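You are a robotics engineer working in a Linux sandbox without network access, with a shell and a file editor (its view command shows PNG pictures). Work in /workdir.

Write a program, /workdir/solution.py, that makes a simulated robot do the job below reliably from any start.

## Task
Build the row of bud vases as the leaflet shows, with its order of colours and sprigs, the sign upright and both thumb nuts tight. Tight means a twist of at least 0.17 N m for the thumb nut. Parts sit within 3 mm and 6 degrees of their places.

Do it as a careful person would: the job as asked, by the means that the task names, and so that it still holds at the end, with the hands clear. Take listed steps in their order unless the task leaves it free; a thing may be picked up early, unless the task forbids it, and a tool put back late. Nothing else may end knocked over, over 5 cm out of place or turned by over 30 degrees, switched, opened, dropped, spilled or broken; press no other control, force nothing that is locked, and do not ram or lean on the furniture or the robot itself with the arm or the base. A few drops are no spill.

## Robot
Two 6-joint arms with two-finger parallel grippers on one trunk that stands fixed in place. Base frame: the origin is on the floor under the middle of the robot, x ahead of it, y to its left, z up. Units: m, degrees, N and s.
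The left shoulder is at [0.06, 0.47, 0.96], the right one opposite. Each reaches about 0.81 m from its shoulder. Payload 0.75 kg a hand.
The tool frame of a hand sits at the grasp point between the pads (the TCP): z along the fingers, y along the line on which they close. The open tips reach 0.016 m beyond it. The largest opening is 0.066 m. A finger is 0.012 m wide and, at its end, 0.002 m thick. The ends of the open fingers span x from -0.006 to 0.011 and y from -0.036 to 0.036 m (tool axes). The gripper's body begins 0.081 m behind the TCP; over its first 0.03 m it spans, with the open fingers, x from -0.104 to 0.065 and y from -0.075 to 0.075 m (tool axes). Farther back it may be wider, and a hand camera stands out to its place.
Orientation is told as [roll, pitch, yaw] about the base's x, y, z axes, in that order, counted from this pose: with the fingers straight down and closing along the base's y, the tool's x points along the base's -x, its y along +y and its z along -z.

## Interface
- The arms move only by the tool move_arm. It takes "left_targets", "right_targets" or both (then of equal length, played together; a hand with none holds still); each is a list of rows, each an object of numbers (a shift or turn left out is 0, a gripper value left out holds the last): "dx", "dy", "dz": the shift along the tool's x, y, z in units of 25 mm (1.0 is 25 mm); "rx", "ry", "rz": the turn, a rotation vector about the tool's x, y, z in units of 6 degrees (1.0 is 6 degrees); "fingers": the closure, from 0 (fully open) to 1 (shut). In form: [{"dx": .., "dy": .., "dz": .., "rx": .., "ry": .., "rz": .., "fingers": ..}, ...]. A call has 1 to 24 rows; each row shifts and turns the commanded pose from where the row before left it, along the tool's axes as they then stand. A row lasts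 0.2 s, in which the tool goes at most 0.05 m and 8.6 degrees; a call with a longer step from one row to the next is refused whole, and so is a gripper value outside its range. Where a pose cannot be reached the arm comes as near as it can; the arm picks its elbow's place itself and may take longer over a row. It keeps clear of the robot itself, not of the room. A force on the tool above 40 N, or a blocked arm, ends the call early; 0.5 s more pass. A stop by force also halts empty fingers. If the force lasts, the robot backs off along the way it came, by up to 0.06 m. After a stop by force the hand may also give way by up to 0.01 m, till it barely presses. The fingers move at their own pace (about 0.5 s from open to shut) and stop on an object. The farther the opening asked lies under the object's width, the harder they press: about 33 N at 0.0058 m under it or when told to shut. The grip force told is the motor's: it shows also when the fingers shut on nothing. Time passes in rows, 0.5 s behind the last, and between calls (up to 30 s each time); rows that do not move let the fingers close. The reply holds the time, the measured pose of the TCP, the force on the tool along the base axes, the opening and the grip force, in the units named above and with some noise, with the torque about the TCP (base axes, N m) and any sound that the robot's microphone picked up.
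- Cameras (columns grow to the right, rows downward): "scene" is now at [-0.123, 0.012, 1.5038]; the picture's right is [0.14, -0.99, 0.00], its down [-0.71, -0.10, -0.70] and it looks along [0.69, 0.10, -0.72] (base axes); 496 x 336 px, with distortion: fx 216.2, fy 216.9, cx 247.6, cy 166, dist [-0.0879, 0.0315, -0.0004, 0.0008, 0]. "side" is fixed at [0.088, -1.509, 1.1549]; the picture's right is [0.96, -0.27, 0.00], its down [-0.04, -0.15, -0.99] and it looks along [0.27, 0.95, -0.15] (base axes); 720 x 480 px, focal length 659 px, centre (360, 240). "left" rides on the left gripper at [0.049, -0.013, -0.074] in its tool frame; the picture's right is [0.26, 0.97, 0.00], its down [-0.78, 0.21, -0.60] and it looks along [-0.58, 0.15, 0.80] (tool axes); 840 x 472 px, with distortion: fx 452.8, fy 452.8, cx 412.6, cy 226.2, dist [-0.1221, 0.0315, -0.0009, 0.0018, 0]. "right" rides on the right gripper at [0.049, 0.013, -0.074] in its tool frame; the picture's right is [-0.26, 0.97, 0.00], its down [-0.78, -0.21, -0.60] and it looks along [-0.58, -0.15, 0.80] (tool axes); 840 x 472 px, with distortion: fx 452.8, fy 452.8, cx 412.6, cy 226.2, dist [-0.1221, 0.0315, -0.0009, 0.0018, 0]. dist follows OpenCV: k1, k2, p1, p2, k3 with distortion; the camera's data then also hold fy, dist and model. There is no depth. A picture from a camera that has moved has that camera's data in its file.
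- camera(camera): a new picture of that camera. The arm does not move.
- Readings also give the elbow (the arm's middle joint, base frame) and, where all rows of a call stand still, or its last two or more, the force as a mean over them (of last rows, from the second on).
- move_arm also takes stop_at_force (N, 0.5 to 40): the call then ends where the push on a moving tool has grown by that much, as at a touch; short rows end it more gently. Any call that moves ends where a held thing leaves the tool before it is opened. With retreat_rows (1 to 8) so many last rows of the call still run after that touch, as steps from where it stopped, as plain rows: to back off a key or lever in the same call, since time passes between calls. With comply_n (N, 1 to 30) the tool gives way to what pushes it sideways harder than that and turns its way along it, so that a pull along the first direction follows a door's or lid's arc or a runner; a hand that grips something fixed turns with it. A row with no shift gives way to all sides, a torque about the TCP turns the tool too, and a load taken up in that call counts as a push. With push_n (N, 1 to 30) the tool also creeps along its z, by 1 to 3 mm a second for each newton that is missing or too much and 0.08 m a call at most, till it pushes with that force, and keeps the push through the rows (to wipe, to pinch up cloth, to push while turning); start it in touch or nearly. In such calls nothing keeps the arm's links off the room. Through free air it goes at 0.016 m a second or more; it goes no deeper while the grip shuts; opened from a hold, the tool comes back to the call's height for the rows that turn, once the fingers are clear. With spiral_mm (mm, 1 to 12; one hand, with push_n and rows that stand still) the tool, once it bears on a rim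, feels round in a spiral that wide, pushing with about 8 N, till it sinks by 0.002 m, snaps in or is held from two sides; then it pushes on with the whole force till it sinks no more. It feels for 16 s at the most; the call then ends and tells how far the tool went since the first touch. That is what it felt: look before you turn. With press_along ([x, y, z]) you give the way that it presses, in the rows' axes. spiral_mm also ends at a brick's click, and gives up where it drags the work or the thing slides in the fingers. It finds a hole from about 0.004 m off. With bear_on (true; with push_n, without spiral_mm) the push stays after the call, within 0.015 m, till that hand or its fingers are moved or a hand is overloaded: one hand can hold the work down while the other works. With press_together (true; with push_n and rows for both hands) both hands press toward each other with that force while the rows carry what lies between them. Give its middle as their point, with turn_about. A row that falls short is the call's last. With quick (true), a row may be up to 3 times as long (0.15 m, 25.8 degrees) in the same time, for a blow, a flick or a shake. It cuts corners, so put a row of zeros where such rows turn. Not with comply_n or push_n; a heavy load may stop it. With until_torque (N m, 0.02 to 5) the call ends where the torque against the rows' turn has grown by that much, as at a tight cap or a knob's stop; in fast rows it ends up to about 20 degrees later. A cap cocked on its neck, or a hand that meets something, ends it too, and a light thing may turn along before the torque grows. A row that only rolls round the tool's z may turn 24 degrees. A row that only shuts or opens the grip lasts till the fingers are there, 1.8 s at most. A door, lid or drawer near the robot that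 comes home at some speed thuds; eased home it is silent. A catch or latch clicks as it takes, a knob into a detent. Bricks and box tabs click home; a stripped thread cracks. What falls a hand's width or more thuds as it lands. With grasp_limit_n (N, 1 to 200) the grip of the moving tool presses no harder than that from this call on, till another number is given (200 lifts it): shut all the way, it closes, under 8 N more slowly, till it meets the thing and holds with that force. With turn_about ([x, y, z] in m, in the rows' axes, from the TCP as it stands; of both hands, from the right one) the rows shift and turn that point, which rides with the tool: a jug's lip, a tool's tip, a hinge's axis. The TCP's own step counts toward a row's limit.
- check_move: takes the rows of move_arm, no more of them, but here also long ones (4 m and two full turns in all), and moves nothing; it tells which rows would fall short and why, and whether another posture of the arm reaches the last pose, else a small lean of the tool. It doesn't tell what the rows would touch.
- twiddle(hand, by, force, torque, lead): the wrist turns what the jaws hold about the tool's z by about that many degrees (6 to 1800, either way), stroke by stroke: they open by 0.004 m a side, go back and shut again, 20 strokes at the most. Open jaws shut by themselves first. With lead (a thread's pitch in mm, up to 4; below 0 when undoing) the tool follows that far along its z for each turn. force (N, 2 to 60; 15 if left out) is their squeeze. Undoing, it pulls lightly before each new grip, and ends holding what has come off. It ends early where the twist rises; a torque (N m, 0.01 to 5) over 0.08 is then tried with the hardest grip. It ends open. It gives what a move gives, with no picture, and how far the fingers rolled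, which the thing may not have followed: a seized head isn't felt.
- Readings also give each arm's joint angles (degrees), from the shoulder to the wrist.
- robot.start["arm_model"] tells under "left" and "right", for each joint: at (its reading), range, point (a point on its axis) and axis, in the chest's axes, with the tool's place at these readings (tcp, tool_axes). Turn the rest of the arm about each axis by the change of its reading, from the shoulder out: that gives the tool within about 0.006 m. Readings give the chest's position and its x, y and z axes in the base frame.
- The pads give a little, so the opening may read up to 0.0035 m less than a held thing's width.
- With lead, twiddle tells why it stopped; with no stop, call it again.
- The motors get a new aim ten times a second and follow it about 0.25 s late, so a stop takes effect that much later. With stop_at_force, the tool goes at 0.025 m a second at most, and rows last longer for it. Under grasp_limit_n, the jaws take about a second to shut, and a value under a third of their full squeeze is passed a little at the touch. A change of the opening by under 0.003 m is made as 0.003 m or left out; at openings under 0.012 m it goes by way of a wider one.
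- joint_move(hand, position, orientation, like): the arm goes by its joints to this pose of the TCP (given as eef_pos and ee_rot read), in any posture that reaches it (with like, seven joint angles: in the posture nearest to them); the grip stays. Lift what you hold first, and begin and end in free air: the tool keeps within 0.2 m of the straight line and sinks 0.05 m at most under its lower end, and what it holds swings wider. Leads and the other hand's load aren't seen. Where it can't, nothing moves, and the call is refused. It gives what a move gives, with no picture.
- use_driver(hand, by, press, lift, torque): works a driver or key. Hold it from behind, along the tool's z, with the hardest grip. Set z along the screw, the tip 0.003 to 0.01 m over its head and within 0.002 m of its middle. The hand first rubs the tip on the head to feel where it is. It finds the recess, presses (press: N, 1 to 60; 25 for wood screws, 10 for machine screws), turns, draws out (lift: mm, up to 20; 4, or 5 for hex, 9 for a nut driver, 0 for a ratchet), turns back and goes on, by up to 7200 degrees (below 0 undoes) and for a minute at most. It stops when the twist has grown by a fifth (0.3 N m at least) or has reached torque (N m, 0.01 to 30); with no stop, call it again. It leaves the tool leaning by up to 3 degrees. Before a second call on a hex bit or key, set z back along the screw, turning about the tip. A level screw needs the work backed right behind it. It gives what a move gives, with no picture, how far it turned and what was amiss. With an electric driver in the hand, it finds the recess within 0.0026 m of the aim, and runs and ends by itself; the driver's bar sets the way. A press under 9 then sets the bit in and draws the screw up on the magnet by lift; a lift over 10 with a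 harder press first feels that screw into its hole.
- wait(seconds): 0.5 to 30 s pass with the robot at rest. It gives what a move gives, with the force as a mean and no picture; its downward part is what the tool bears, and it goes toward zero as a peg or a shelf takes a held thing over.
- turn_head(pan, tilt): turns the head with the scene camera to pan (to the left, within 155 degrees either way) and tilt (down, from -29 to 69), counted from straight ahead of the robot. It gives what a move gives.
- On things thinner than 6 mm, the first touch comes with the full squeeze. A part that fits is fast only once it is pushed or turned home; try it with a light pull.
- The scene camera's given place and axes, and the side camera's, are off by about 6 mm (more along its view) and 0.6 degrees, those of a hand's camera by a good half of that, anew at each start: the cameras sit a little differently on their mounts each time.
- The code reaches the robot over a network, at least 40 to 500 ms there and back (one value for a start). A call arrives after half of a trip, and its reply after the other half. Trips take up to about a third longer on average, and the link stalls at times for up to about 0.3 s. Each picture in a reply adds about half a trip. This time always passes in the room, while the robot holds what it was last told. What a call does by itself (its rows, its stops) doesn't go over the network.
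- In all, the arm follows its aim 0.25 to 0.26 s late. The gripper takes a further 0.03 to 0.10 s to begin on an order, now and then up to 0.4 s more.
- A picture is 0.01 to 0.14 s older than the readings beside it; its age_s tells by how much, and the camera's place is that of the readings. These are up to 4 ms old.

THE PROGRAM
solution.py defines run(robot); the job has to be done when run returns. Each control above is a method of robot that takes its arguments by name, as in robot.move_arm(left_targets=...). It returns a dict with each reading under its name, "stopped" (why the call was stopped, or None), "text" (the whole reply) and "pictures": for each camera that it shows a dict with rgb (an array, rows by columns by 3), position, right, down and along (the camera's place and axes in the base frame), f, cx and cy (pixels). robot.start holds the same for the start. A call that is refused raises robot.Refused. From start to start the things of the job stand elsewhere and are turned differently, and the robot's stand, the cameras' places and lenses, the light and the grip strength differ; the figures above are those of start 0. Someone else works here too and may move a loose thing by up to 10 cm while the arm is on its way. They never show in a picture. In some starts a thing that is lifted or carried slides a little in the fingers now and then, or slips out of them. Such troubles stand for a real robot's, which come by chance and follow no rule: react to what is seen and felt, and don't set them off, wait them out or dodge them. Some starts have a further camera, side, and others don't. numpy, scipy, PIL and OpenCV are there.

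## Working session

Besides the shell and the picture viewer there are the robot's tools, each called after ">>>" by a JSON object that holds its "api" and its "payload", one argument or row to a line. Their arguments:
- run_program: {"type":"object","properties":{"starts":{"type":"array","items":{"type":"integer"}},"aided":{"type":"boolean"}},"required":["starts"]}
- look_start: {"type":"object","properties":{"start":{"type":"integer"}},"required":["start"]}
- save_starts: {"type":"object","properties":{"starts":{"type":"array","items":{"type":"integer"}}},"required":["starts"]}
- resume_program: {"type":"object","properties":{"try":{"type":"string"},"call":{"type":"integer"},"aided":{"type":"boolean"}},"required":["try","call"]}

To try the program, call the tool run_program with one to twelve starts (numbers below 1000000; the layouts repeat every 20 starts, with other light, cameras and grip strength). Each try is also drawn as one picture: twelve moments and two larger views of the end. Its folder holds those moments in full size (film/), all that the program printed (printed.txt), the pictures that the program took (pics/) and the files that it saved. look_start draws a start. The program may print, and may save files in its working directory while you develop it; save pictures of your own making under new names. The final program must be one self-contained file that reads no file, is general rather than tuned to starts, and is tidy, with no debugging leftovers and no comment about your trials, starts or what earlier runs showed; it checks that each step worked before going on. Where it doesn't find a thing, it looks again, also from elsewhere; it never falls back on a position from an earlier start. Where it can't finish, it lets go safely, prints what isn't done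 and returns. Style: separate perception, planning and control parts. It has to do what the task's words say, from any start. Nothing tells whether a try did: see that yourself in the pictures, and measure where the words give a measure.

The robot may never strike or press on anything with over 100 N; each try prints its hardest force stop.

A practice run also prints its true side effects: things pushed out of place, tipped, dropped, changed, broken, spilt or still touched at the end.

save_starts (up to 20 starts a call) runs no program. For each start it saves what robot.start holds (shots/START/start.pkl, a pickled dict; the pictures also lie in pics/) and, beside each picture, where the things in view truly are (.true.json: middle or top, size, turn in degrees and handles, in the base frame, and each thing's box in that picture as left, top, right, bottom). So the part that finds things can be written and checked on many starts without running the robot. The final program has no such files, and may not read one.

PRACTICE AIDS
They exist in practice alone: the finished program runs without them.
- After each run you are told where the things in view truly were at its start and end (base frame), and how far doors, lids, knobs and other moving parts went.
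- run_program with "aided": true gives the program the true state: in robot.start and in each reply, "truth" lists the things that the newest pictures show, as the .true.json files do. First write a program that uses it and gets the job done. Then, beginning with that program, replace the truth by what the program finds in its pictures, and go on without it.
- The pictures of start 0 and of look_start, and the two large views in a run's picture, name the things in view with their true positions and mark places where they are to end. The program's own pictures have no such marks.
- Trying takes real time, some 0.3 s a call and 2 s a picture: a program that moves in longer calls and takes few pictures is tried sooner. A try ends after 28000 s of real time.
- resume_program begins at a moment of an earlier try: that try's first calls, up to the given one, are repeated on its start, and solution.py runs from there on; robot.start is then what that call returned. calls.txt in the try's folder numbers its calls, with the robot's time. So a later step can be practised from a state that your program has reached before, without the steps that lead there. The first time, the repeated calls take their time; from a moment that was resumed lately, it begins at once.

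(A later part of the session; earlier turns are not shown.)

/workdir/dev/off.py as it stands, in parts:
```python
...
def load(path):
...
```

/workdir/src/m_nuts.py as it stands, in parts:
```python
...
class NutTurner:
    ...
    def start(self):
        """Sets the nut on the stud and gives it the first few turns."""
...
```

```bash
cd /workdir; cat src/j_control.py src/k_scout.py
```

```text
# =====================================================================================
# Control: the link to the robot, and moves of its soft arms
# =====================================================================================

class Setback(Exception):
    """A step did not work out; the text says what was seen or felt."""


class Link:
    """Passes calls to the robot and keeps the world model's hands in step with the replies."""

    def __init__(self, robot, world):
        self.robot, self.world, self.readings = robot, world, {}
        self._take(robot.start)
        self.mounts = {}
        for side in SIDES:
            picture = Picture(self.robot.camera(camera=side)["pictures"][side])
            self.mounts[side] = inverse(self.told_pose(side)) @ picture.told_pose

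    def call(self, name, **arguments):
        try:
            return self._take(getattr(self.robot, name)(**arguments))
        except self.robot.Refused as refusal:
            raise Setback(f"{name} was refused: {refusal}") from refusal

    def picture(self, camera):
        picture = Picture(self.robot.camera(camera=camera)["pictures"][camera])
        if camera in SIDES:
            hand = self.world.hands[camera]
            hand.read(picture.told_pose @ inverse(self.mounts[camera]), hand.opening)
        else:
            self.world.head.local = picture.told_pose
        return picture

    def told_pose(self, side):
        turn = Rotation.from_euler("xyz", self.readings[f"{side}_ee_rot"], degrees=True)
        return pose(self.readings[f"{side}_eef_pos"], turn.as_matrix() @ FINGERS_DOWN)

    def _take(self, reply):
        self.readings.update({key: value for key, value in reply.items() if key != "pictures"})
        for side, hand in self.world.hands.items():
            hand.read(self.told_pose(side), self.readings[f"{side}_grip_width"])
        return reply


class Lead:
    """How far each joint must be aimed past its goal against sag and friction, learnt as it moves."""

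    # Degrees for each joint: fixed, for a N m of load, for the way it moves, and for both together.
    USUAL = np.array([[0, 0, 0.28, 0], [0, -0.13, 0.2, 0.06], [0, -0.14, 0.38, 0],
                      [0, -0.3, 0.12, 0], [0, -0.5, 0.12, 0], [0, 0, 0.28, 0]])
    DOUBT = np.array([[0.05, 0, 0.06, 0], [0.15, 0.02, 0.1, 0.01], [0.15, 0.03, 0.1, 0.01],
                      [0.05, 0.2, 0.05, 0.1], [0.05, 0.2, 0.05, 0.1], [0.1, 0, 0.1, 0]])

    def __init__(self):
        self.weights = self.USUAL.copy()
        self.covariances = np.array([np.diag(row ** 2) for row in self.DOUBT])

    def predict(self, loads, senses):
        return (self.weights * self._terms(loads, senses)).sum(1) * DEG

    def learn(self, loads, senses, misses, noise):
        self.loosen(0.03)
        for k in np.flatnonzero(senses):
            terms = self._terms(loads, senses)[k]
            share = self.covariances[k] @ terms
            gain = share / (terms @ share + noise ** 2)
            self.weights[k] += gain * np.clip(misses[k] / DEG, -0.8, 0.8)
            self.covariances[k] -= np.outer(gain, share)

    def loosen(self, degrees):
        self.covariances[:, 0, 0] += degrees ** 2

    @staticmethod
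    def _terms(loads, senses):
        return np.c_[np.ones(6), loads, senses, senses * np.abs(loads)]


class Arm:
    STIFFNESS = np.array([43, 265, 227, 78, 60, 10.4])  # N m for a radian
    ROW_UNITS = spread(25, 6)
    ROW_GRAIN = spread(0.1, 0.1)
    ROW_KEYS = ("dx", "dy", "dz", "rx", "ry", "rz")
    ROWS_A_CALL = 24

    def __init__(self, link, planner, hand):
        self.link, self.planner, self.hand, self.side = link, planner, hand, hand.side
        self.aim = link.told_pose(self.side)
        self.aim_known = False
        self.lead = Lead()

    @property
    def angles(self):
        return self.hand.chain.angles

    @property
    def twist(self):
        """The torque with which the wrist turns forward, its own friction included."""
        return -float(self.link.readings[f"{self.side}_wrist_torque"] @ self.hand.pose[:3, 2])

    def travel(self, goal, margin=0.02, opening=None):
        if not self.aim_known:
            self.take_aim()
        path = None if goal is None else self.planner.route(self.hand, goal, margin)
        if path is None:
            raise Setback(f"the {self.side} hand has no clear way")
        self.follow(path, opening)
        if length(goal[:3, 3] - self.hand.position) > 0.025:
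            raise Setback(f"the {self.side} hand did not get where it was sent")

    def slide(self, goal, step=0.01, **options):
        self.follow(self.planner.straight(self.hand, self.hand.pose, goal, step), **options)

    def settle(self, goal, tolerance, points=(PAD,), tries=6):
        """Nudges the hand till points given in its axes are within tolerance of their places."""
        far_misses = 0
        for _ in range(tries):
            misses = carry(goal, points) - carry(self.hand.pose, points)
            if np.linalg.norm(misses * (1, 1, 0.6), axis=1).max() < tolerance:
                return
            self.slide(goal)
            far_misses = far_misses + 1 if length(goal[:3, 3] - self.hand.position) > 3.5 * MM else 0
            if far_misses == 2:
                raise Setback(f"something holds the {self.side} hand up")

    def follow(self, path, opening=None, push=None):
        """Drives through true joint angles; push, a force on the work, marks a move in touch."""
        aims, last, senses = [], self.angles, np.zeros(6)
        for angles in path:
            steps = angles - last
            moved = np.abs(steps) > 0.04 * DEG
            senses, last = np.where(moved, np.sign(steps), senses), np.where(moved, angles, last)
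            aims.append(self._aim_for(angles, senses, push))
        self._send(aims + aims[-1:], opening, len(aims) // 2)
        if push is None:
            noise = 0.13 + 0.05 * np.abs(steps).max() / DEG
            self.lead.learn(self.hand.loads, senses, path[-1] - self.angles, noise)

    def roll(self, angle, pace, **options):
        """Turns the wrist alone, by at most pace a row; tells whether the turn was cut short."""
        count = int(abs(angle) / pace) + 1
        step = round(angle / count / DEG, 1) * DEG
        rows = [{"rz": step / self.ROW_UNITS[5]}] * count
        self.aim = self.aim @ level_pose(0, 0, 0, step * count)
        stopped = self.link.call("move_arm", **{f"{self.side}_targets": rows}, **options)["stopped"]
        if stopped:
            self.guess_aim()
        return bool(stopped)

    def press(self, force):
        self.slide(shifted(self.hand.pose, -Z * 0.5 * MM), push=-Z * force)

    def set_fingers(self, opening, force=None):
        """First aims so that the hand stays where it is and presses on nothing."""
        options = {} if force is None else {"grasp_limit_n": force}
        self._send([self._aim_for(self.angles)] * (4 if force is None else 7), opening, 2, **options)

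    def take_aim(self):
        """Rows count on from the robot's own aim, which only a move to a named pose tells."""
        aim = self._aim_for(self.angles)
        turn = Rotation.from_matrix(aim[:3, :3] @ FINGERS_DOWN).as_euler("xyz", degrees=True)
        self.link.call("joint_move", hand=self.side, position=aim[:3, 3].tolist(),
                       orientation=turn.tolist(), like=self.link.readings[f"{self.side}_joint angles"])
        self.aim, self.aim_known = aim, True

    def guess_aim(self):
        self.aim, self.aim_known = self._aim_for(self.angles), False

    def _aim_for(self, angles, senses=np.zeros(6), push=None):
        chain = Chain(angles)
        loads = Chain(angles - self.hand.errors[:6]).loads()
        lead = self.lead.predict(loads, senses)
        if push is not None:
            lead += push @ chain.jacobian(carry(chain.tool, PAD))[:3] / self.STIFFNESS
        return shifted(Chain(angles - self.hand.misreading(loads) + lead).tool, self.hand.shoulder)

    def _send(self, aims, opening=None, opening_row=0, **options):
        rows = []
        for aim in aims:
            start, gap = self.aim, difference(aim, self.aim)
            count = int(max(length(gap[:3]) / 0.048, length(gap[3:]) / (8.2 * DEG))) + 1
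            for k in range(count):
                step = difference(inverse(self.aim) @ blend(start, aim, (k + 1) / count), np.eye(4))
                step = np.rint(step / self.ROW_GRAIN) * self.ROW_GRAIN
                rows.append(dict(zip(self.ROW_KEYS, (step / self.ROW_UNITS).round(7).tolist())))
                self.aim = self.aim @ displaced(np.eye(4), step)
        if opening is not None:
            rows[opening_row]["fingers"] = float(np.clip(1 - opening / FULL_OPENING, 0, 1))
        for first in range(0, len(rows), self.ROWS_A_CALL):
            targets = {f"{self.side}_targets": rows[first:first + self.ROWS_A_CALL]}
            stopped = self.link.call("move_arm", **targets, **options)["stopped"]
            if stopped:
                self.guess_aim()
                raise Setback(f"the {self.side} arm was stopped: {stopped}")


# =====================================================================================
# Skills: taking the cameras to where things can be seen
# =====================================================================================

class Scout:
    # Target on the tray in mm, distance in m, swing and tilt in degrees and opening in mm, for the
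    # left hand. The postures differ enough to tell the errors of the arm's joints apart.
    SURVEY = ((-10, 310, 0.38, 0, 0, 66), (-50, 310, 0.32, 35, 15, 66), (-30, 130, 0.30, -25, 0, 66),
              (-68, -20, 0.26, 10, 30, 45), (-68, 120, 0.22, 45, 10, 45))

    def __init__(self, link, world, planner, arms):
        self.link, self.world, self.planner, self.arms = link, world, planner, arms
        self.eyes = Eyes(link, world)

    def park(self, hand):
        rest = pose(hand.shoulder + (0.26, 0.04 * SIDES[hand.side], 0.06), FINGERS_DOWN)
        if length(rest[:3, 3] - hand.position) > 0.05:
            self.arms[hand].travel(rest, 0.04)

    def use(self, hand):
        """The arm of a hand, with the other one out of its way."""
        self.park(self.world.other(hand))
        return self.arms[hand]

    def survey(self):
        """Finds the tray and the parts on it, and calibrates both arms against them."""
        blank = self.world.state()
        for pan, shift in ((0, 0), (8, 35), (-8, -35), (15, 70)):
            view = self._find_tray(pan)
            if self.world.tray.located:
                self.eyes.find(view, self.world.base, upright=True)
                self.eyes.expect_in_racks()
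                if all(self._calibrate(hand, shift) for hand in self.arms):
                    return
            self.world.restore(blank)
        raise Setback("the pictures of the tray do not agree")

    def _find_tray(self, pan):
        for hand in self.arms:
            self.park(hand)
        self.link.call("turn_head", pan=pan, tilt=48)
        return self.eyes.find_tray()

    def _calibrate(self, hand, shift):
        world, arm, sign, agreements = self.world, self.use(hand), SIDES[hand.side], []
        for x, y, distance, swing, tilt, opening in self.SURVEY:
            target = world.tray.at(x, sign * (y - shift), 25)[:3, 3]
            arm.travel(self.planner.viewpoint(hand, target, distance, sign * swing, tilt), 0.04, opening * MM)
            view = self.eyes.look(hand, at_fingers=True)
            agreements.append(view.agreement())
            for part in (world.base, world.rail, *(world.vases if sign > 0 else world.nuts)):
                if agreements[-1] > 0.6 and (not part.located or view.evidence[part].refutes):
                    part.located = False
                    self.eyes.find(view, part, upright=True)
        log("agreements", np.round(agreements, 2))
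        return min(np.median(agreements[-3:]), agreements[-1]) > 0.6

    def view(self, hand, target, distance, swing=0, tilt=20):
        self.arms[hand].travel(self.planner.viewpoint(hand, target, distance, swing, tilt), 0.03,
                               None if self.world.held_by(hand) else FULL_OPENING)
        return self.eyes.track(hand)

    def nearest_hand(self, target):
        hand = min(self.arms, key=lambda hand: length(target - hand.shoulder)
                   + bool(self.world.held_by(hand)))
        self.use(hand)
        return hand

    def require(self, view, *parts):
        """Gives up as lost the named parts that a view does not confirm, and any that it refutes."""
        lost = [part for part in self.world.parts if part in view.evidence
                and not isinstance(part.parent, Hand) and not view.evidence[part].confirms
                and (view.evidence[part].refutes or part in parts)]
        lost = [part for part in lost if not view.refit(part, (rocking(part, 2), rocking(part, 5)))]
        if lost:
            log("LOST", [(part.name, view.evidence[part]) for part in lost])
            for part in lost:
                part.located = False
            raise Setback("not seen where expected: " + ", ".join(part.name for part in lost))

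    def find_lost(self):
        if self.world.lost() and not self._tray_in_place():
            self._find_tray(0)
            if not self._tray_in_place():
                raise Setback("the tray is not where it is thought to be")
        for part in self.world.lost():
            self.find(part)

    def _tray_in_place(self):
        ends = [self.world.tray.at(-20, y, 25)[:3, 3] for y in (-300, 300)]
        return max(self.view(self.nearest_hand(end), end, 0.38, 0, 0).agreement() for end in ends) > 0.55

    def find(self, part):
        """Looks for a part about where it was last, then all over the tray and the table before it."""
        tray, former = self.world.tray, (part.parent, part.local)
        spots = list(carry(tray.pose, lattice((-0.14, 0.05), around(0.36, 0.18), (0,))))
        if part.parent is not None:
            last = np.r_[carry(part.pose, part.shape.middle)[:2], tray.position[2]]
            spots = [last, last] + sorted(spots, key=lambda spot: length(spot - last))
        for spot, swing in zip(spots, itertools.cycle((0, 40, -30))):
            view = self.view(self.nearest_hand(spot), spot, 0.32, swing, 0)
            if spot is spots[0] and former[0] is not None:
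                self.world.put(part, *former, spread((3, 3, 0.3), 3))
                view.fit([part])
                if view.evidence[part].convinces and self.examine(part):
                    return
                part.located = False
            if self.eyes.find(view, part) and self.examine(part):
                return
            part.located = False
        raise Setback(f"the {part.name} is nowhere to be seen")

    def examine(self, part):
        """Looks at a part closely from two sides; tells whether it is really there."""
        evidence = []
        for swing in (-30, 30):
            middle = carry(part.pose, part.shape.middle)
            self.world.unsettle(part, spread(0.5, 0.5), pose(middle))
            view = self.view(self.nearest_hand(middle), middle, 0.17 + part.shape.size / 2, swing, 10)
            evidence.append(view.evidence[part])
        log("examined", part.name, d6(difference(part.pose, np.eye(4))), evidence)
        return any(e.convinces for e in evidence) and all(e.confirms or e.samples < 25 for e in evidence)
```

```bash
cd /workdir; cat src/l_handler.py src/m_nuts.py src/n_job.py
```

```text
# =====================================================================================
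# Skills: picking parts up and setting them in their seats
# =====================================================================================

class Handler:
    def __init__(self, scout):
        self.scout, self.world, self.planner, self.eyes = scout, scout.world, scout.planner, scout.eyes
        self.grip, self.origin, self.seat = None, None, None

    @property
    def arm(self):
        return self.scout.arms[self.grip.hand]

    def place(self, part, seat):
        if isinstance(part.parent, Hand) or not seat.holds(part):
            self.bring(part, seat)
            self.release(part)

    def bring(self, part, seat):
        """Takes a part into a seat, by way of the table where no one grip will do, and holds on."""
        for _ in range(5):
            if not isinstance(part.parent, Hand):
                self._fetch(part, seat)
            self._insert(part)
            if self.seat is seat:
                return
            self.release(part)
        raise Setback(f"the {part.name} cannot be taken to its place")

    def release(self, part):
        arm, seat = self.arm, self.seat
        self.let_go(part)
        arm.slide(backed(arm.hand.pose, APPROACH))
        if part.kind == "sprig":
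            self.world.unsettle(part, spread((2, 2, 0), (5, 5, 0)), part.at(0, 0, 60))
        view = self.eyes.track(arm.hand)
        view.refit(part, (sliding(3, 3), spread(2, 2), spread(6, 5)))
        log("   released", d6(difference(part.pose, seat.pose @ self.grip.turn)), ev(view, part))
        if part.kind in ("sprig", "sign") or not (view.evidence[part].confirms and seat.holds(part)):
            self.scout.require(self._second_view(), part)
            log("   second", d6(difference(part.pose, seat.pose @ self.grip.turn)))
        if not seat.holds(part):
            raise Setback(f"the {part.name} did not stay in its place")

    def let_go(self, part):
        self.arm.set_fingers(HANDLING[part.kind].opening * MM)
        seat, home = self.seat, self.seat.local @ self.grip.turn
        if not seat.depth:
            home[:2, 3] = carry(inverse(seat.carrier.pose), part.position)[:2]
        doubt = spread((0.8, 0.8, 0.5), (0.5, 0.5 + tilt_of(home) / DEG, 1))
        self.world.put(part, seat.carrier, home, doubt)

    def recover(self):
        """After a setback: notes what has left the fingers, and raises the hands clear."""
        for hand, arm in self.scout.arms.items():
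            part = self.world.held_by(hand)
            if part and not self._feels(part):
                self._lose(part)
                part = None
            if not part and hand.opening < 0.01:
                arm.set_fingers(0.012)
            if self.planner.room(hand, [hand.pose], 0.01) < 0.01:
                arm.slide(shifted(hand.pose, Z * self.planner.rise(part)) if part
                          else backed(hand.pose, APPROACH))

    def put_back(self):
        """Empties the hands where the job cannot go on."""
        for part in filter(None, map(self.world.held_by, self.scout.arms)):
            self.seat, self.grip.turn = self.origin, np.eye(4)
            try:
                self._insert(part)
            except Setback:
                self._lower(part, 0)
            self.release(part)

    def _lose(self, part):
        """A part that has slipped out is first looked for in the seat that it was over, if any."""
        tray = self.world.tray
        place = tray, inverse(tray.pose) @ part.pose
        for seat, turn in ((self.origin, np.eye(4)), (self.seat, self.grip.turn)):
            if seat.misses(part)[1] < 8 * MM:
                place = seat.carrier, seat.local @ turn
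        self.world.put(part, *place, np.zeros(6))
        part.located = False

    def _fetch(self, part, seat):
        rise = self.planner.rise(part)
        self.seat, self.grip = seat, self.planner.grip(part, part.pose, seat, rise)
        if self.grip is None:
            self.seat, self.grip = self.planner.stopover(part, seat, rise)
        log(part.name, self.grip and self.grip.hand.side, "tilt", self.grip and round(180 - tilt_of(self.grip.tool) / DEG), mm(part.position))
        try:
            if self.grip is None:
                raise Setback(f"there is no way to grip the {part.name}")
            self._close_in(part)
            self._grasp(part)
        except Setback:
            part.located = False
            raise
        self._lift(part, rise)

    def _close_in(self, part):
        arm = self.scout.use(self.grip.hand)
        for _ in range(3):
            tool = part.pose @ self.grip.tool
            arm.travel(backed(tool, APPROACH), opening=max(HANDLING[part.kind].opening, 40) * MM)
            view = self.eyes.track(arm.hand)
            view.refit(part, (rocking(part, 2), rocking(part, 5)), gain=0.12)
            self.scout.require(view, part)
            if length(difference(part.pose @ self.grip.tool, tool)[:3]) < 5 * MM:
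                return
            log("   MOVED", d6(difference(part.pose @ self.grip.tool, tool)))

    def _grasp(self, part):
        arm, hand, handling = self.arm, self.grip.hand, HANDLING[part.kind]
        if handling.opening < 20:
            arm.set_fingers(max(handling.opening, 14) * MM)
            arm.slide(backed(part.pose @ self.grip.tool, 0.015))
        arm.slide(part.pose @ self.grip.tool)
        self.scout.require(self.eyes.look(hand))
        arm.settle(part.pose @ self.grip.tool, 0.9 * MM)
        arm.set_fingers(handling.shut * MM, handling.force)
        if not self._feels(part):
            log("   opening", hand.opening)
            arm.set_fingers(max(handling.opening * MM, hand.opening + 0.008))
            raise Setback(f"the fingers did not close on the {part.name}")

    def _lift(self, part, rise):
        """Lifts a gripped part; one that slides too far is to go back for a new grip."""
        hand, handling = self.grip.hand, HANDLING[part.kind]
        self.origin = Seat.of(part, rise)
        self.world.put(part, hand, inverse(hand.pose) @ part.pose, spread(0.7, (0.7, 1, 1.5)),
                       hand.pose @ pose(PAD))
        self._check_hold(part)
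        standing = tilt_of(part.pose) < 10 * DEG
        self.arm.slide(shifted(hand.pose, rise * (part.pose[:3, 2] if standing else Z)), 0.006)
        self._check_hold(part)
        held_at = carry(inverse(part.local), np.array(handling.pad) * MM)
        if standing and held_at[2] > (handling.spots[0][2] + handling.play) * MM:
            log("SLID", mm(held_at))
            self.seat, self.grip.turn = self.origin, np.eye(4)

    def _feels(self, part):
        handling, opening = HANDLING[part.kind], self.grip.hand.opening / MM
        return max(handling.shut + 0.5, handling.width - 4) < opening < handling.width + 2.5

    def _check_hold(self, part, view=None):
        """Sees how a part lies in the fingers now."""
        hand = part.parent
        if not self._feels(part):
            raise Setback(f"the {part.name} has left the fingers")
        pad = hand.pose @ pose(PAD)
        self.world.unsettle(part, spread(0.2, 0.2), pad)
        view = view or self.eyes.track(hand)
        view.refit(part, (spread((2, 0.3, 2), (1, 3, 1)), spread((6, 0.5, 6), (2, 10, 2))), pad)
        log("   hold", hand.opening, d6(difference(part.local @ self.grip.tool @ pose(PAD), pose(PAD))), ev(view, part, self.seat.carrier))
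        return view

    def _second_view(self):
        """The seat's mouth as the other hand sees it."""
        mouth = self.seat.pose[:3, 3] + Z * (self.seat.depth + 0.01)
        return self.scout.view(self.world.other(self.grip.hand), mouth, 0.24, 0, 25)

    def _check_aim(self, part):
        """Makes sure of both the held part and its seat, if need be with the other hand's camera."""
        carrier, view = self.seat.carrier, self._check_hold(part)
        seen = view.evidence[carrier].confirms or carrier not in self.world.parts
        if part.kind in ("sprig", "sign") or not (seen and view.evidence[part].confirms):
            doubt = spread((1, 0.3, 1), (1, 2, 1)) if part.kind == "sign" else spread(0.3, (0.5, 1.5, 0.5))
            self.world.unsettle(part, doubt, part.parent.pose @ pose(PAD))
            view = self._check_hold(part, self._second_view())
        self.scout.require(view, *([] if seen else [carrier]))

    def _insert(self, part):
        arm, seat, feet = self.arm, self.seat, np.array(HANDLING[part.kind].feet) * MM
        self.scout.use(arm.hand).travel(self._above(part, seat.depth + HOVER))
        self._check_aim(part)
        for attempt in range(8):
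            aside = rotation(Z * attempt * 2.4) @ X * 0.5 * MM * np.sqrt(max(attempt - 1, 0))
            arm.settle(self._above(part, seat.depth + 2.5 * MM, aside), min(seat.slack / 2.7, 2 * MM),
                       carry(part.local, feet))
            if self._lower(part, aside) and seat.force:
                arm.press(seat.force)
            self.world.unsettle(self.world.base, sliding(0.5, 0.2))
            self._check_hold(part, self._second_view() if part.kind == "sign" else None)
            log("   in", mm(seat.misses(part)))
            if seat.holds(part) and seat.misses(part)[0] < seat.slack:
                return
            arm.slide(self._above(part, seat.depth + 6 * MM), 5 * MM, push=np.zeros(3))
            self._check_aim(part)
        raise Setback(f"the {part.name} did not enter its place")

    def _above(self, part, height, aside=0):
        """The tool pose that has a held part so far above its place."""
        return shifted(self.seat.pose @ self.grip.turn, Z * height + aside) @ inverse(part.local)

    def _lower(self, part, aside):
        """Goes down in short strides, and wiggles where the part catches; tells if it got home."""
        seat, stalls = self.seat, 0
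        while (height := seat.misses(part)[0]) > 1.8 * MM and stalls < 2:
            log("   at", mm(seat.misses(part)))
            clear = 12 * MM < height < seat.depth - 12 * MM
            stride = min(0.03, height - 7 * MM) if clear else 5.5 * MM
            goal = max(height - stride, -MM)
            self.arm.slide(self._above(part, goal, aside), stride / 2.5, push=np.zeros(3))
            if seat.misses(part)[0] > max(goal + 2 * MM + stride / 10, 1.8 * MM):
                log("   wiggle", mm(seat.misses(part)))
                self.wiggle(part, aside, (1.3 + 0.7 * stalls) * MM, min(2 + stalls, seat.force))
            stalls = stalls + 1 if seat.misses(part)[0] > height - MM else 0
        return stalls < 2

    def wiggle(self, part, aside, radius, force):
        tool = self._above(part, self.seat.misses(part)[0] - MM, aside)
        path, reach = [], np.abs(HANDLING[part.kind].feet).max() * MM
        for angle in np.linspace(0, 4 * np.pi, 13)[1:]:
            turn = 0.7 * np.sin(1.5 * angle) / reach if reach else 0
            step = np.array([np.cos(angle), np.sin(angle), 0, 0, 0, turn]) * np.sin(angle / 4) * radius
            path.append(self.arm.hand.angles_for(displaced(tool, step)))
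        self.arm.follow(path, push=-Z * force)
# =====================================================================================
# Skills: running a thumb nut down its stud
# =====================================================================================

class NutTurner:
    SWING = 165 * DEG         # of the wrist, to either side
    SURE_TWIST = 0.17 + 0.08  # N m: tight, plus what the reading may be off
    WANTED_TWIST = 0.32

    def __init__(self, handler, nut, home):
        self.handler, self.scout, self.world = handler, handler.scout, handler.world
        self.nut, self.post, self.home = nut, home.carrier, home
        self.stud = Seat(self.post, home.local[:3, 3] / MM + Z * NUT_TRAVEL, 1.5, 2)
        self.arm, self.friction = None, 0.15

    def start(self):
        """Sets the nut on the stud and gives it the first few turns."""
        if self.nut.parent is self.post:
            self._approach()
        else:
            self.handler.bring(self.nut, self.stud)
            self.arm = self.handler.arm
            self.handler.wiggle(self.nut, 0, 1.3 * MM, 2)
            log("   on stud", mm(self.stud.misses(self.nut)))
            self._turn()
            self.handler.let_go(self.nut)
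        for _ in range(3):
            self._stroke()
        if self._withdraw() > NUT_TRAVEL * MM - MM:
            raise Setback("the nut has not taken the thread")

    def tighten(self):
        self._approach()
        twist = next(filter(None, (self._stroke() for _ in range(8))), 0)
        gap = self._withdraw()
        if twist < self.SURE_TWIST or gap > 2.8 * MM:
            raise Setback(f"the nut took {twist:.2f} N m, {gap / MM:.1f} mm above the rail")
        print(f"nut tightened to {twist:.2f} N m")

    def _approach(self):
        hand = self.scout.nearest_hand(self.nut.position)
        self.arm, outward = self.scout.arms[hand], self.nut.position - hand.shoulder
        heading = np.arctan2(outward[1], outward[0])
        self.arm.travel(backed(self._tool(heading), APPROACH), opening=HANDLING["nut"].opening * MM)
        self.scout.require(self._look(), self.nut)
        self.arm.slide(self._tool(heading))

    def _withdraw(self):
        """Leaves the nut, and tells how far it is from its home."""
        hand = self.arm.hand
        self.arm.roll(-hand.readings[5], 23.5 * DEG)
        self._look()
        self.arm.slide(backed(hand.pose, APPROACH))
        self.scout.require(self.scout.eyes.look(hand), self.nut)
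        log("   gap", mm(self.home.misses(self.nut)))
        return self.home.misses(self.nut)[0]

    def _tool(self, heading):
        handling = HANDLING["nut"]
        spot = self.nut.at(*handling.spots[0])[:3, 3]
        return pose(spot, hand_axes(heading, 0)) @ pose(-np.array(handling.pad) * MM)

    def _look(self):
        world = self.world
        world.unsettle(self.nut, spread((0.1, 0.1, 1), 0))
        world.unsettle(self.post, spread((0.3, 0.3, 0), 0.3))
        world.unsettle(world.rail, sliding(1, 0.3))
        world.unsettle(world.base, sliding(0.5, 0.1))
        return self.scout.eyes.track(self.arm.hand)

    def _stroke(self):
        """One swing of the wrist; tells the twist that the nut took, if it came to its stop."""
        arm, hand, handling = self.arm, self.arm.hand, HANDLING["nut"]
        arm.roll(-self.SWING - hand.readings[5], 23.5 * DEG)
        self.friction = max(0.12, -arm.twist)
        log("   friction", arm.twist)
        view = self._look()
        arm.settle(self._tool(yaw_of(hand.pose) + np.pi), 0.8 * MM)
        arm.set_fingers(0, handling.force)
        log("   stroke", mm(self.home.misses(self.nut)), mm(carry(inverse(hand.pose), self.nut.position)), hand.opening, ev(view, self.nut))
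        try:
            if abs(hand.opening / MM - handling.width + 1) > 3.5:
                raise Setback("the fingers did not close on the nut")
            return self._twist_tight() if self._turn() else 0
        finally:
            arm.set_fingers(handling.opening * MM)

    def _turn(self):
        """Turns slowly to the end of the wrist's swing; tells whether the nut stopped it first."""
        while (rest := self.SWING - self.arm.hand.readings[5]) > 10 * DEG:
            stopped = self.arm.roll(min(rest, 112 * DEG), 4.8 * DEG, until_torque=0.1)
            if stopped or self.arm.twist > self.friction + 0.15:
                return True
        return False

    def _twist_tight(self):
        """Winds the wrist up in small steps; the fingers may first slip round to a better hold."""
        arm, twists = self.arm, [0.0]
        arm.set_fingers(0, 60)
        while len(twists) < 25 and twists[-1] < self.WANTED_TWIST:
            if arm.hand.readings[5] > self.SWING + 4 * DEG:
                break
            arm.roll(max((self.WANTED_TWIST - twists[-1]) / arm.STIFFNESS[5], 0.8 * DEG), 3 * DEG)
            twists.append(max(arm.twist - self.friction, 0))
        log("      twists", np.round(twists, 2), self.arm.hand.opening)
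        return max(twists) if max(twists) > self.SURE_TWIST else 0
# =====================================================================================
# The job
# =====================================================================================

class Job:
    ATTEMPTS = 6

    def __init__(self, robot):
        self.world = world = World()
        link, planner = Link(robot, world), Planner(world)
        arms = {hand: Arm(link, planner, hand) for hand in world.hands.values()}
        self.scout = Scout(link, world, planner, arms)
        self.handler = Handler(self.scout)
        self.seats = seats_by_leaflet(world)
        self.steps = list(self._steps())

    def run(self):
        try:
            while self.steps and self._carry_out(*self.steps[0]):
                del self.steps[0]
                checkpoint(f"s{len(self.steps)}")
        finally:
            self._stand_clear()
            print("NOT DONE: " + "; ".join(text for text, _ in self.steps) if self.steps else "done")

    def _steps(self):
        """The leaflet's steps in their order, each with a text and an action."""
        world = self.world

        def placing(part):
            return f"place the {part.name}", partial(self.handler.place, part, self.seats[part])

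        left, right = (NutTurner(self.handler, nut, self.seats[nut]) for nut in world.nuts)
        yield "find the kit", self.scout.survey
        yield from map(placing, (*world.posts, *world.vases, world.sign, world.rail))
        yield "start the left nut", left.start
        yield "start the right nut", right.start
        yield "tighten the right nut", right.tighten
        yield "tighten the left nut", left.tighten
        yield from map(placing, world.sprigs)
        yield "check the whole", self._inspect

    def _carry_out(self, text, action):
        for attempt in range(self.ATTEMPTS):
            try:
                if attempt:
                    self.handler.recover()
                if self.world.tray.located:
                    self.scout.find_lost()
                action()
                return True
            except Setback as setback:
                print(f"{text}: {setback}")
                log("SETBACK", text, setback, D.calls)
                checkpoint(f"x{D.calls}")
        return False

    def _inspect(self):
        for y in (90, -90):
            target = self.world.base.at(0, y, 80)[:3, 3]
            self.scout.require(self.scout.view(self.scout.nearest_hand(target), target, 0.3, 0, 15))
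        log("final", *[f"{part.kind}{mm(seat.misses(part))}" for part, seat in self.seats.items()])
        astray = [part for part, seat in self.seats.items() if not seat.holds(part)]
        for part in astray:
            if part.kind in ("sign", "sprig"):
                self.handler.place(part, self.seats[part])
        if astray:
            raise Setback("out of place: " + ", ".join(part.name for part in astray))

    def _stand_clear(self):
        parking = [partial(self.scout.park, hand) for hand in self.scout.arms]
        for action in (self.handler.recover, self.handler.put_back, *parking):
            try:
                action()
            except Setback as setback:
                print(f"standing clear: {setback}")


def run(robot):
    Job(robot).run()
```

```bash
cd /workdir/dev; cat S.py H.py R.py full.py build.py sub.py u7.py; cat sg.sh br.sh mv.sh
```

```text
"""loads the src parts into this namespace, with drawing helpers"""
import glob,pickle,sys,os,time,json
for f in sorted(glob.glob('/workdir/src/*.py')): exec(compile(open(f).read(),f,'exec'))
np.set_printoptions(suppress=True,linewidth=220,precision=2)
def overlay(view,sc=1,flip=True,bodies=None):
    im=((view.picture.rgb[...,::-1]/255.)**.75*255).astype(np.uint8)
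    e=cv2.morphologyEx(view.picture.free,cv2.MORPH_GRADIENT,np.ones((2,2)));im[e>0]=(160,100,0)
    im=cv2.resize(im,None,fx=sc,fy=sc,interpolation=cv2.INTER_CUBIC if sc>1 else cv2.INTER_AREA)
    B=bodies or view.world.things();s=view._sample(B,5/sc)
    for u,o in zip(s.pixels,s.owners):
        ev=view.evidence.get(B[o],Evidence())
        cv2.circle(im,tuple(np.rint(((u+.5)*sc-.5)*8).astype(int)),7,(0,255,0) if ev.confirms else (0,0,255),-1,cv2.LINE_AA,3)
    return np.ascontiguousarray(im[::-1,::-1]) if flip and view.camera.name!='scene' else im
def evtext(view): return ' '.join(f"{b.name.replace(' vase','').replace(' ','')[:6]}:{e.samples},{e.edges*100:.0f},{e.colour*100:.0f}" for b,e in view.evidence.items() if e.samples)
"""dev harness: logging robot, overlays, checkpoints"""
import S
from S import *
import traceback,gzip
class D: calls=0;looks=0;log=None;job=None;truth=None;clock=0;pics=0
def log(*a): print(*a,file=D.log,flush=True)
def mm(v): return '('+' '.join(f'{x*1e3:.1f}' for x in v)+')'
def d6(e): return mm(e[:3])+'('+' '.join(f'{x/DEG:.1f}' for x in e[3:])+')'
def ev(v,*ps): return ' '.join(f'{p.kind}:{e.samples},{e.edges*100:.0f},{e.colour*100:.0f}' for p in ps for e in [v.evidence.get(p,Evidence())])
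S.ev=ev;S.D=D;S.log=log;S.mm=mm;S.d6=d6
class Spy:
    def __init__(s,r): s.r=r;s.start=r.start;s.Refused=r.Refused
    def __reduce__(s): return (int,())
    def __getattr__(s,n):
        def f(**k):
            try: o=getattr(s.r,n)(**k)
            except s.r.Refused as e: D.calls+=1;log('REFUSED',n,e);raise
            D.calls+=1;D.clock=o.get('clock',D.clock)
            if o.get('truth'): D.truth=o['truth']
            if n=='camera': D.data=o['pictures'][k['camera']]
            extra={a:b for a,b in o.items() if not a.startswith(('left','right','chest','head')) and a not in('text','pictures','truth','clock','taken','stopped')}
            if o.get('stopped') or extra or n=='twiddle': log(f'#{D.calls}',n,o.get('stopped'),{a:b for a,b in extra.items() if not a.startswith('stopped')})
            print(D.calls,n,o['text'].replace('\n',' | '),file=D.text,flush=True)
            return o
        return f
def save_view(v,before):
    D.looks+=1;im=overlay(v,2 if v.camera.name=='scene' else 1);cv2.imwrite(f'v{D.looks:03d}.jpg',im)
    ev=' '.join(f"{b.name.replace(' vase','').replace(' ','')[:5]}:{e.samples},{e.edges*100:.0f},{e.colour*100:.0f}" for b,e in v.evidence.items() if (e.samples>=25 and not e.confirms and b.kind!='rack'))
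    log(f'  v{D.looks} #{D.calls} {v.camera.name[0]}',ev)
def hook():
    look=Eyes.look;ft=Eyes.find_tray;pic=Link.picture
    def picture(s,c):
        p=pic(s,c);d=dict(D.data);d['rgb']=cv2.imencode('.jpg',d['rgb'],[cv2.IMWRITE_JPEG_QUALITY,98,cv2.IMWRITE_JPEG_SAMPLING_FACTOR,cv2.IMWRITE_JPEG_SAMPLING_FACTOR_444])[1]
        with gzip.open(f'w{D.looks+1:03d}.gz','wb',1) as f: pickle.dump((s.world,c,d),f)
        return p
    def l(s,*a,**k): v=look(s,*a,**k);save_view(v,None);return v
    def t(s,*a,**k): v=ft(s,*a,**k);save_view(v,None);return v
    fo=Arm.follow
    def follow(s,path,*a,**k):
        q0=s.angles;tr=s.lead.weights.copy();a0=s.aim;se=np.zeros(6);last=q0
        for p in path: mv=np.abs(p-last)>.04*DEG;se=np.where(mv,np.sign(p-last),se);last=np.where(mv,p,last)
        held=s.hand.world.held_by(s.hand)
        try: return fo(s,path,*a,**k)
        finally:
            cmd=lambda a:Chain.solve(shifted(a,-s.hand.shoulder))+s.hand.misreading(s.hand.loads)
            pickle.dump(dict(side=s.side,call=D.calls,q0=q0,path=np.array(path),q=s.angles,c0=cmd(a0),c=cmd(s.aim),senses=se,held=held and held.kind,trim=tr,push=k.get('push'),loads=s.hand.loads),D.moves);D.moves.flush()
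    Arm.follow=follow;D.moves=open('moves.pkl','wb')
    Eyes.look=l;Eyes.find_tray=t;Link.picture=picture
def checkpoint(name):
    pickle.dump((D.job,D.calls,D.looks),open(f'ck_{name}.pkl','wb'));log(f'== {name} call {D.calls} t {D.clock}')
S.checkpoint=checkpoint
def refresh(w):
    new={b.name:b.shape for b in World().bodies if b.kind!='finger'}
    for b in w.bodies:
        if b.name in new: b.shape=new[b.name]
    for h in w.hands.values():
        for s,f in h.fingers.items(): f.shape=finger_shape(s)
def main(robot,script,resume=None):
    D.log=open('log.txt','w');D.text=open('text.txt','w');hook();spy=Spy(robot)
    try:
        if resume:
            s=os.getcwd().split('start')[-1].split('_')[0]
            D.job,D.calls,D.looks=pickle.load(open(glob.glob(f'/workdir/runs/{resume[0]}_start{s}/ck_{resume[1]}.pkl')[0],'rb'));D.job.scout.link.robot=spy;refresh(D.job.world)
        else: D.job=Job(spy)
        script(D.job)
    except Exception: log(traceback.format_exc());print('EXC')
    log('end call',D.calls,'t',D.clock)
from H import *
from plot import grid
D.log=sys.stdout
def rl(run,s,k):
    w,c,d=pickle.load(gzip.open(f'/workdir/runs/{run}_start{s}/w{k:03d}.gz'));d['rgb']=cv2.imdecode(d['rgb'],1)
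    v=View(w,w.scene_camera if c=='scene' else w.hands[c].camera,Picture(d));return w,v,w.hands.get(c)
def ck(run,s,name): return pickle.load(open(f'/workdir/runs/{run}_start{s}/ck_{name}.pkl','rb'))[0]
def moves(run,s):
    f=open(f'/workdir/runs/{run}_start{s}/moves.pkl','rb');M=[]
    while 1:
        try: M.append(pickle.load(f))
        except EOFError: return M
def seen(run,s,k):
    w,v,h=rl(run,s,k);v.mask(h.fingers.values());v.mask(w.other(h).solids,3*MM);v.fit_all();return w,v,h
import sys; sys.path.insert(0,'/workdir/dev')
from H import *
def run(robot): main(robot,lambda j:j.run())
"""concatenates src into one file without the dev lines"""
import glob,re,sys
t='\n\n\n'.join(open(f).read().strip('\n') for f in sorted(glob.glob('/workdir/src/*.py')))+'\n'
t=re.sub(r'^ *(log|checkpoint)\(.*\n','',t,flags=re.M)
compile(t,'s','exec');open(sys.argv[1] if len(sys.argv)>1 else '/workdir/solution.py','w').write(t);print(t.count('\n'),'lines')
def sub(f,a,b):
    f='/workdir/'+f;s=open(f).read();assert s.count(a)==1,(f,s.count(a),a);open(f,'w').write(s.replace(a,b))
from R import *
j=ck('022',4,'s20');w=j.world;refresh(w);p=j.scout.planner;seats=seats_by_leaflet(w)
w.put(w.rail,w.racks['rail rack'],pose((0,0,.014)),spread(.1,.1))
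for part in (*w.posts,*w.vases,w.sign,w.rail,*w.nuts,*w.sprigs):
    t=time.time();r=p.rise(part);g=p.grip(part,part.pose,seats[part],r);st=None
    if g is None: st,g=p.stopover(part,seats[part],r)
    o=Seat.of(part,r)
    print(part.name,round(r*1e3),g.hand.side,round(180-tilt_of(g.tool)/DEG),mm(carry(g.tool,PAD)),round(yaw_of(g.turn)/DEG),st and mm(st.local[:3,3]),o.holds(part),round(time.time()-t,1))
    w.put(part,seats[part].carrier,seats[part].local,spread(.1,.1))
#!/bin/bash
# sg.sh run start from-pattern nlines : condensed log
awk "/$3/{f=1} f" /workdir/runs/$1_start$2/log.txt | grep -v '^   at' | sed 's/Evidence(samples=//g; s/\(0\.[0-9][0-9]\)[0-9]\{6,\}/\1/g; s/  */ /g; s/; the commanded pose is now the measured one//' | awk '/^ v[0-9]/{printf "%s%s ",$1,$2; next} {print}' | head -$4 | cut -c1-190
#!/bin/bash
# br.sh run : brief of all starts
for d in /workdir/runs/$1_start*; do echo "--- $d"; grep -E '^(#|SETB|LOST|REFU|agree|exam|Trace|end|[A-Za-z]*Error)|twists|opening' $d/log.txt | grep -v "torque grew" | cut -c1-${2:-170}; done
#!/bin/bash
# mv.sh run start scale cols k...
r=$1;s=$2;sc=$3;c=$4;shift 4
python3 /workdir/dev/mont.py /workdir/dev/m.png $c $sc 0 $(for k in "$@"; do printf "/workdir/runs/${r}_start${s}/v%03d.jpg " $k; done)
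```

```bash
cd /workdir; diff -rq src dev/snap/024 ; cat dev/u3.py; python3 - <<'E'
import pickle
s=pickle.load(open('/workdir/shots/0/start.pkl','rb'))
for j in s['arm_model']['left']['joints'] if 'joints' in s['arm_model']['left'] else s['arm_model']['left']: print(j)
E
ls runs | tail -20
```

```text
from R import *
for s in (4,5,6,7,8):
    j=ck('022',s,'s11');w=j.world;p=j.scout.planner;seat=j.steps[0][1].args[1]
    print(s,'stands',[mm(h.parent.position-h.shoulder) for h in w.hands.values()],'tray',mm(w.tray.position),'rail',d6(difference(w.rail.local,np.eye(4))),'elbow off',[round(h.errors[2]/DEG,1) for h in w.hands.values()])
    w.put(w.rail,w.tray,pose((.05,0,.014)),spread(.1,.1))
    h=w.hands['left'];pts=gripper_points(.054);obs=p.obstacles(w.rail)
    for y in (0,54,108):
        out=[]
        for tilt in (20,30,35,40,45,50,55):
            tool=pose(np.array((0,y,8))*MM,hand_axes(270*DEG,tilt*DEG))@pose(-PAD)
            a=w.rail.pose@tool;b=seat.pose@tool
            out.append(f"{tilt}: {h.angles_for(a)[2]/DEG:.0f}/{h.angles_for(b)[4]/DEG:.0f} {p.clearance([a],pts,obs,.012)*1e3:.0f}/{p.clearance([b],pts,obs,.012)*1e3:.0f}")
        print('   ',y,' | '.join(out))
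at
range
point
axis
slides
tcp
tool_axes
017_start3
018_start3
019_start3
020_start3
021_start3
022_start4
022_start5
022_start6
022_start7
022_start8
022_start9
024_start10
024_start11
024_start12
024_start13
024_start14
024_start15
024_start16
024_start17
024_start18
```

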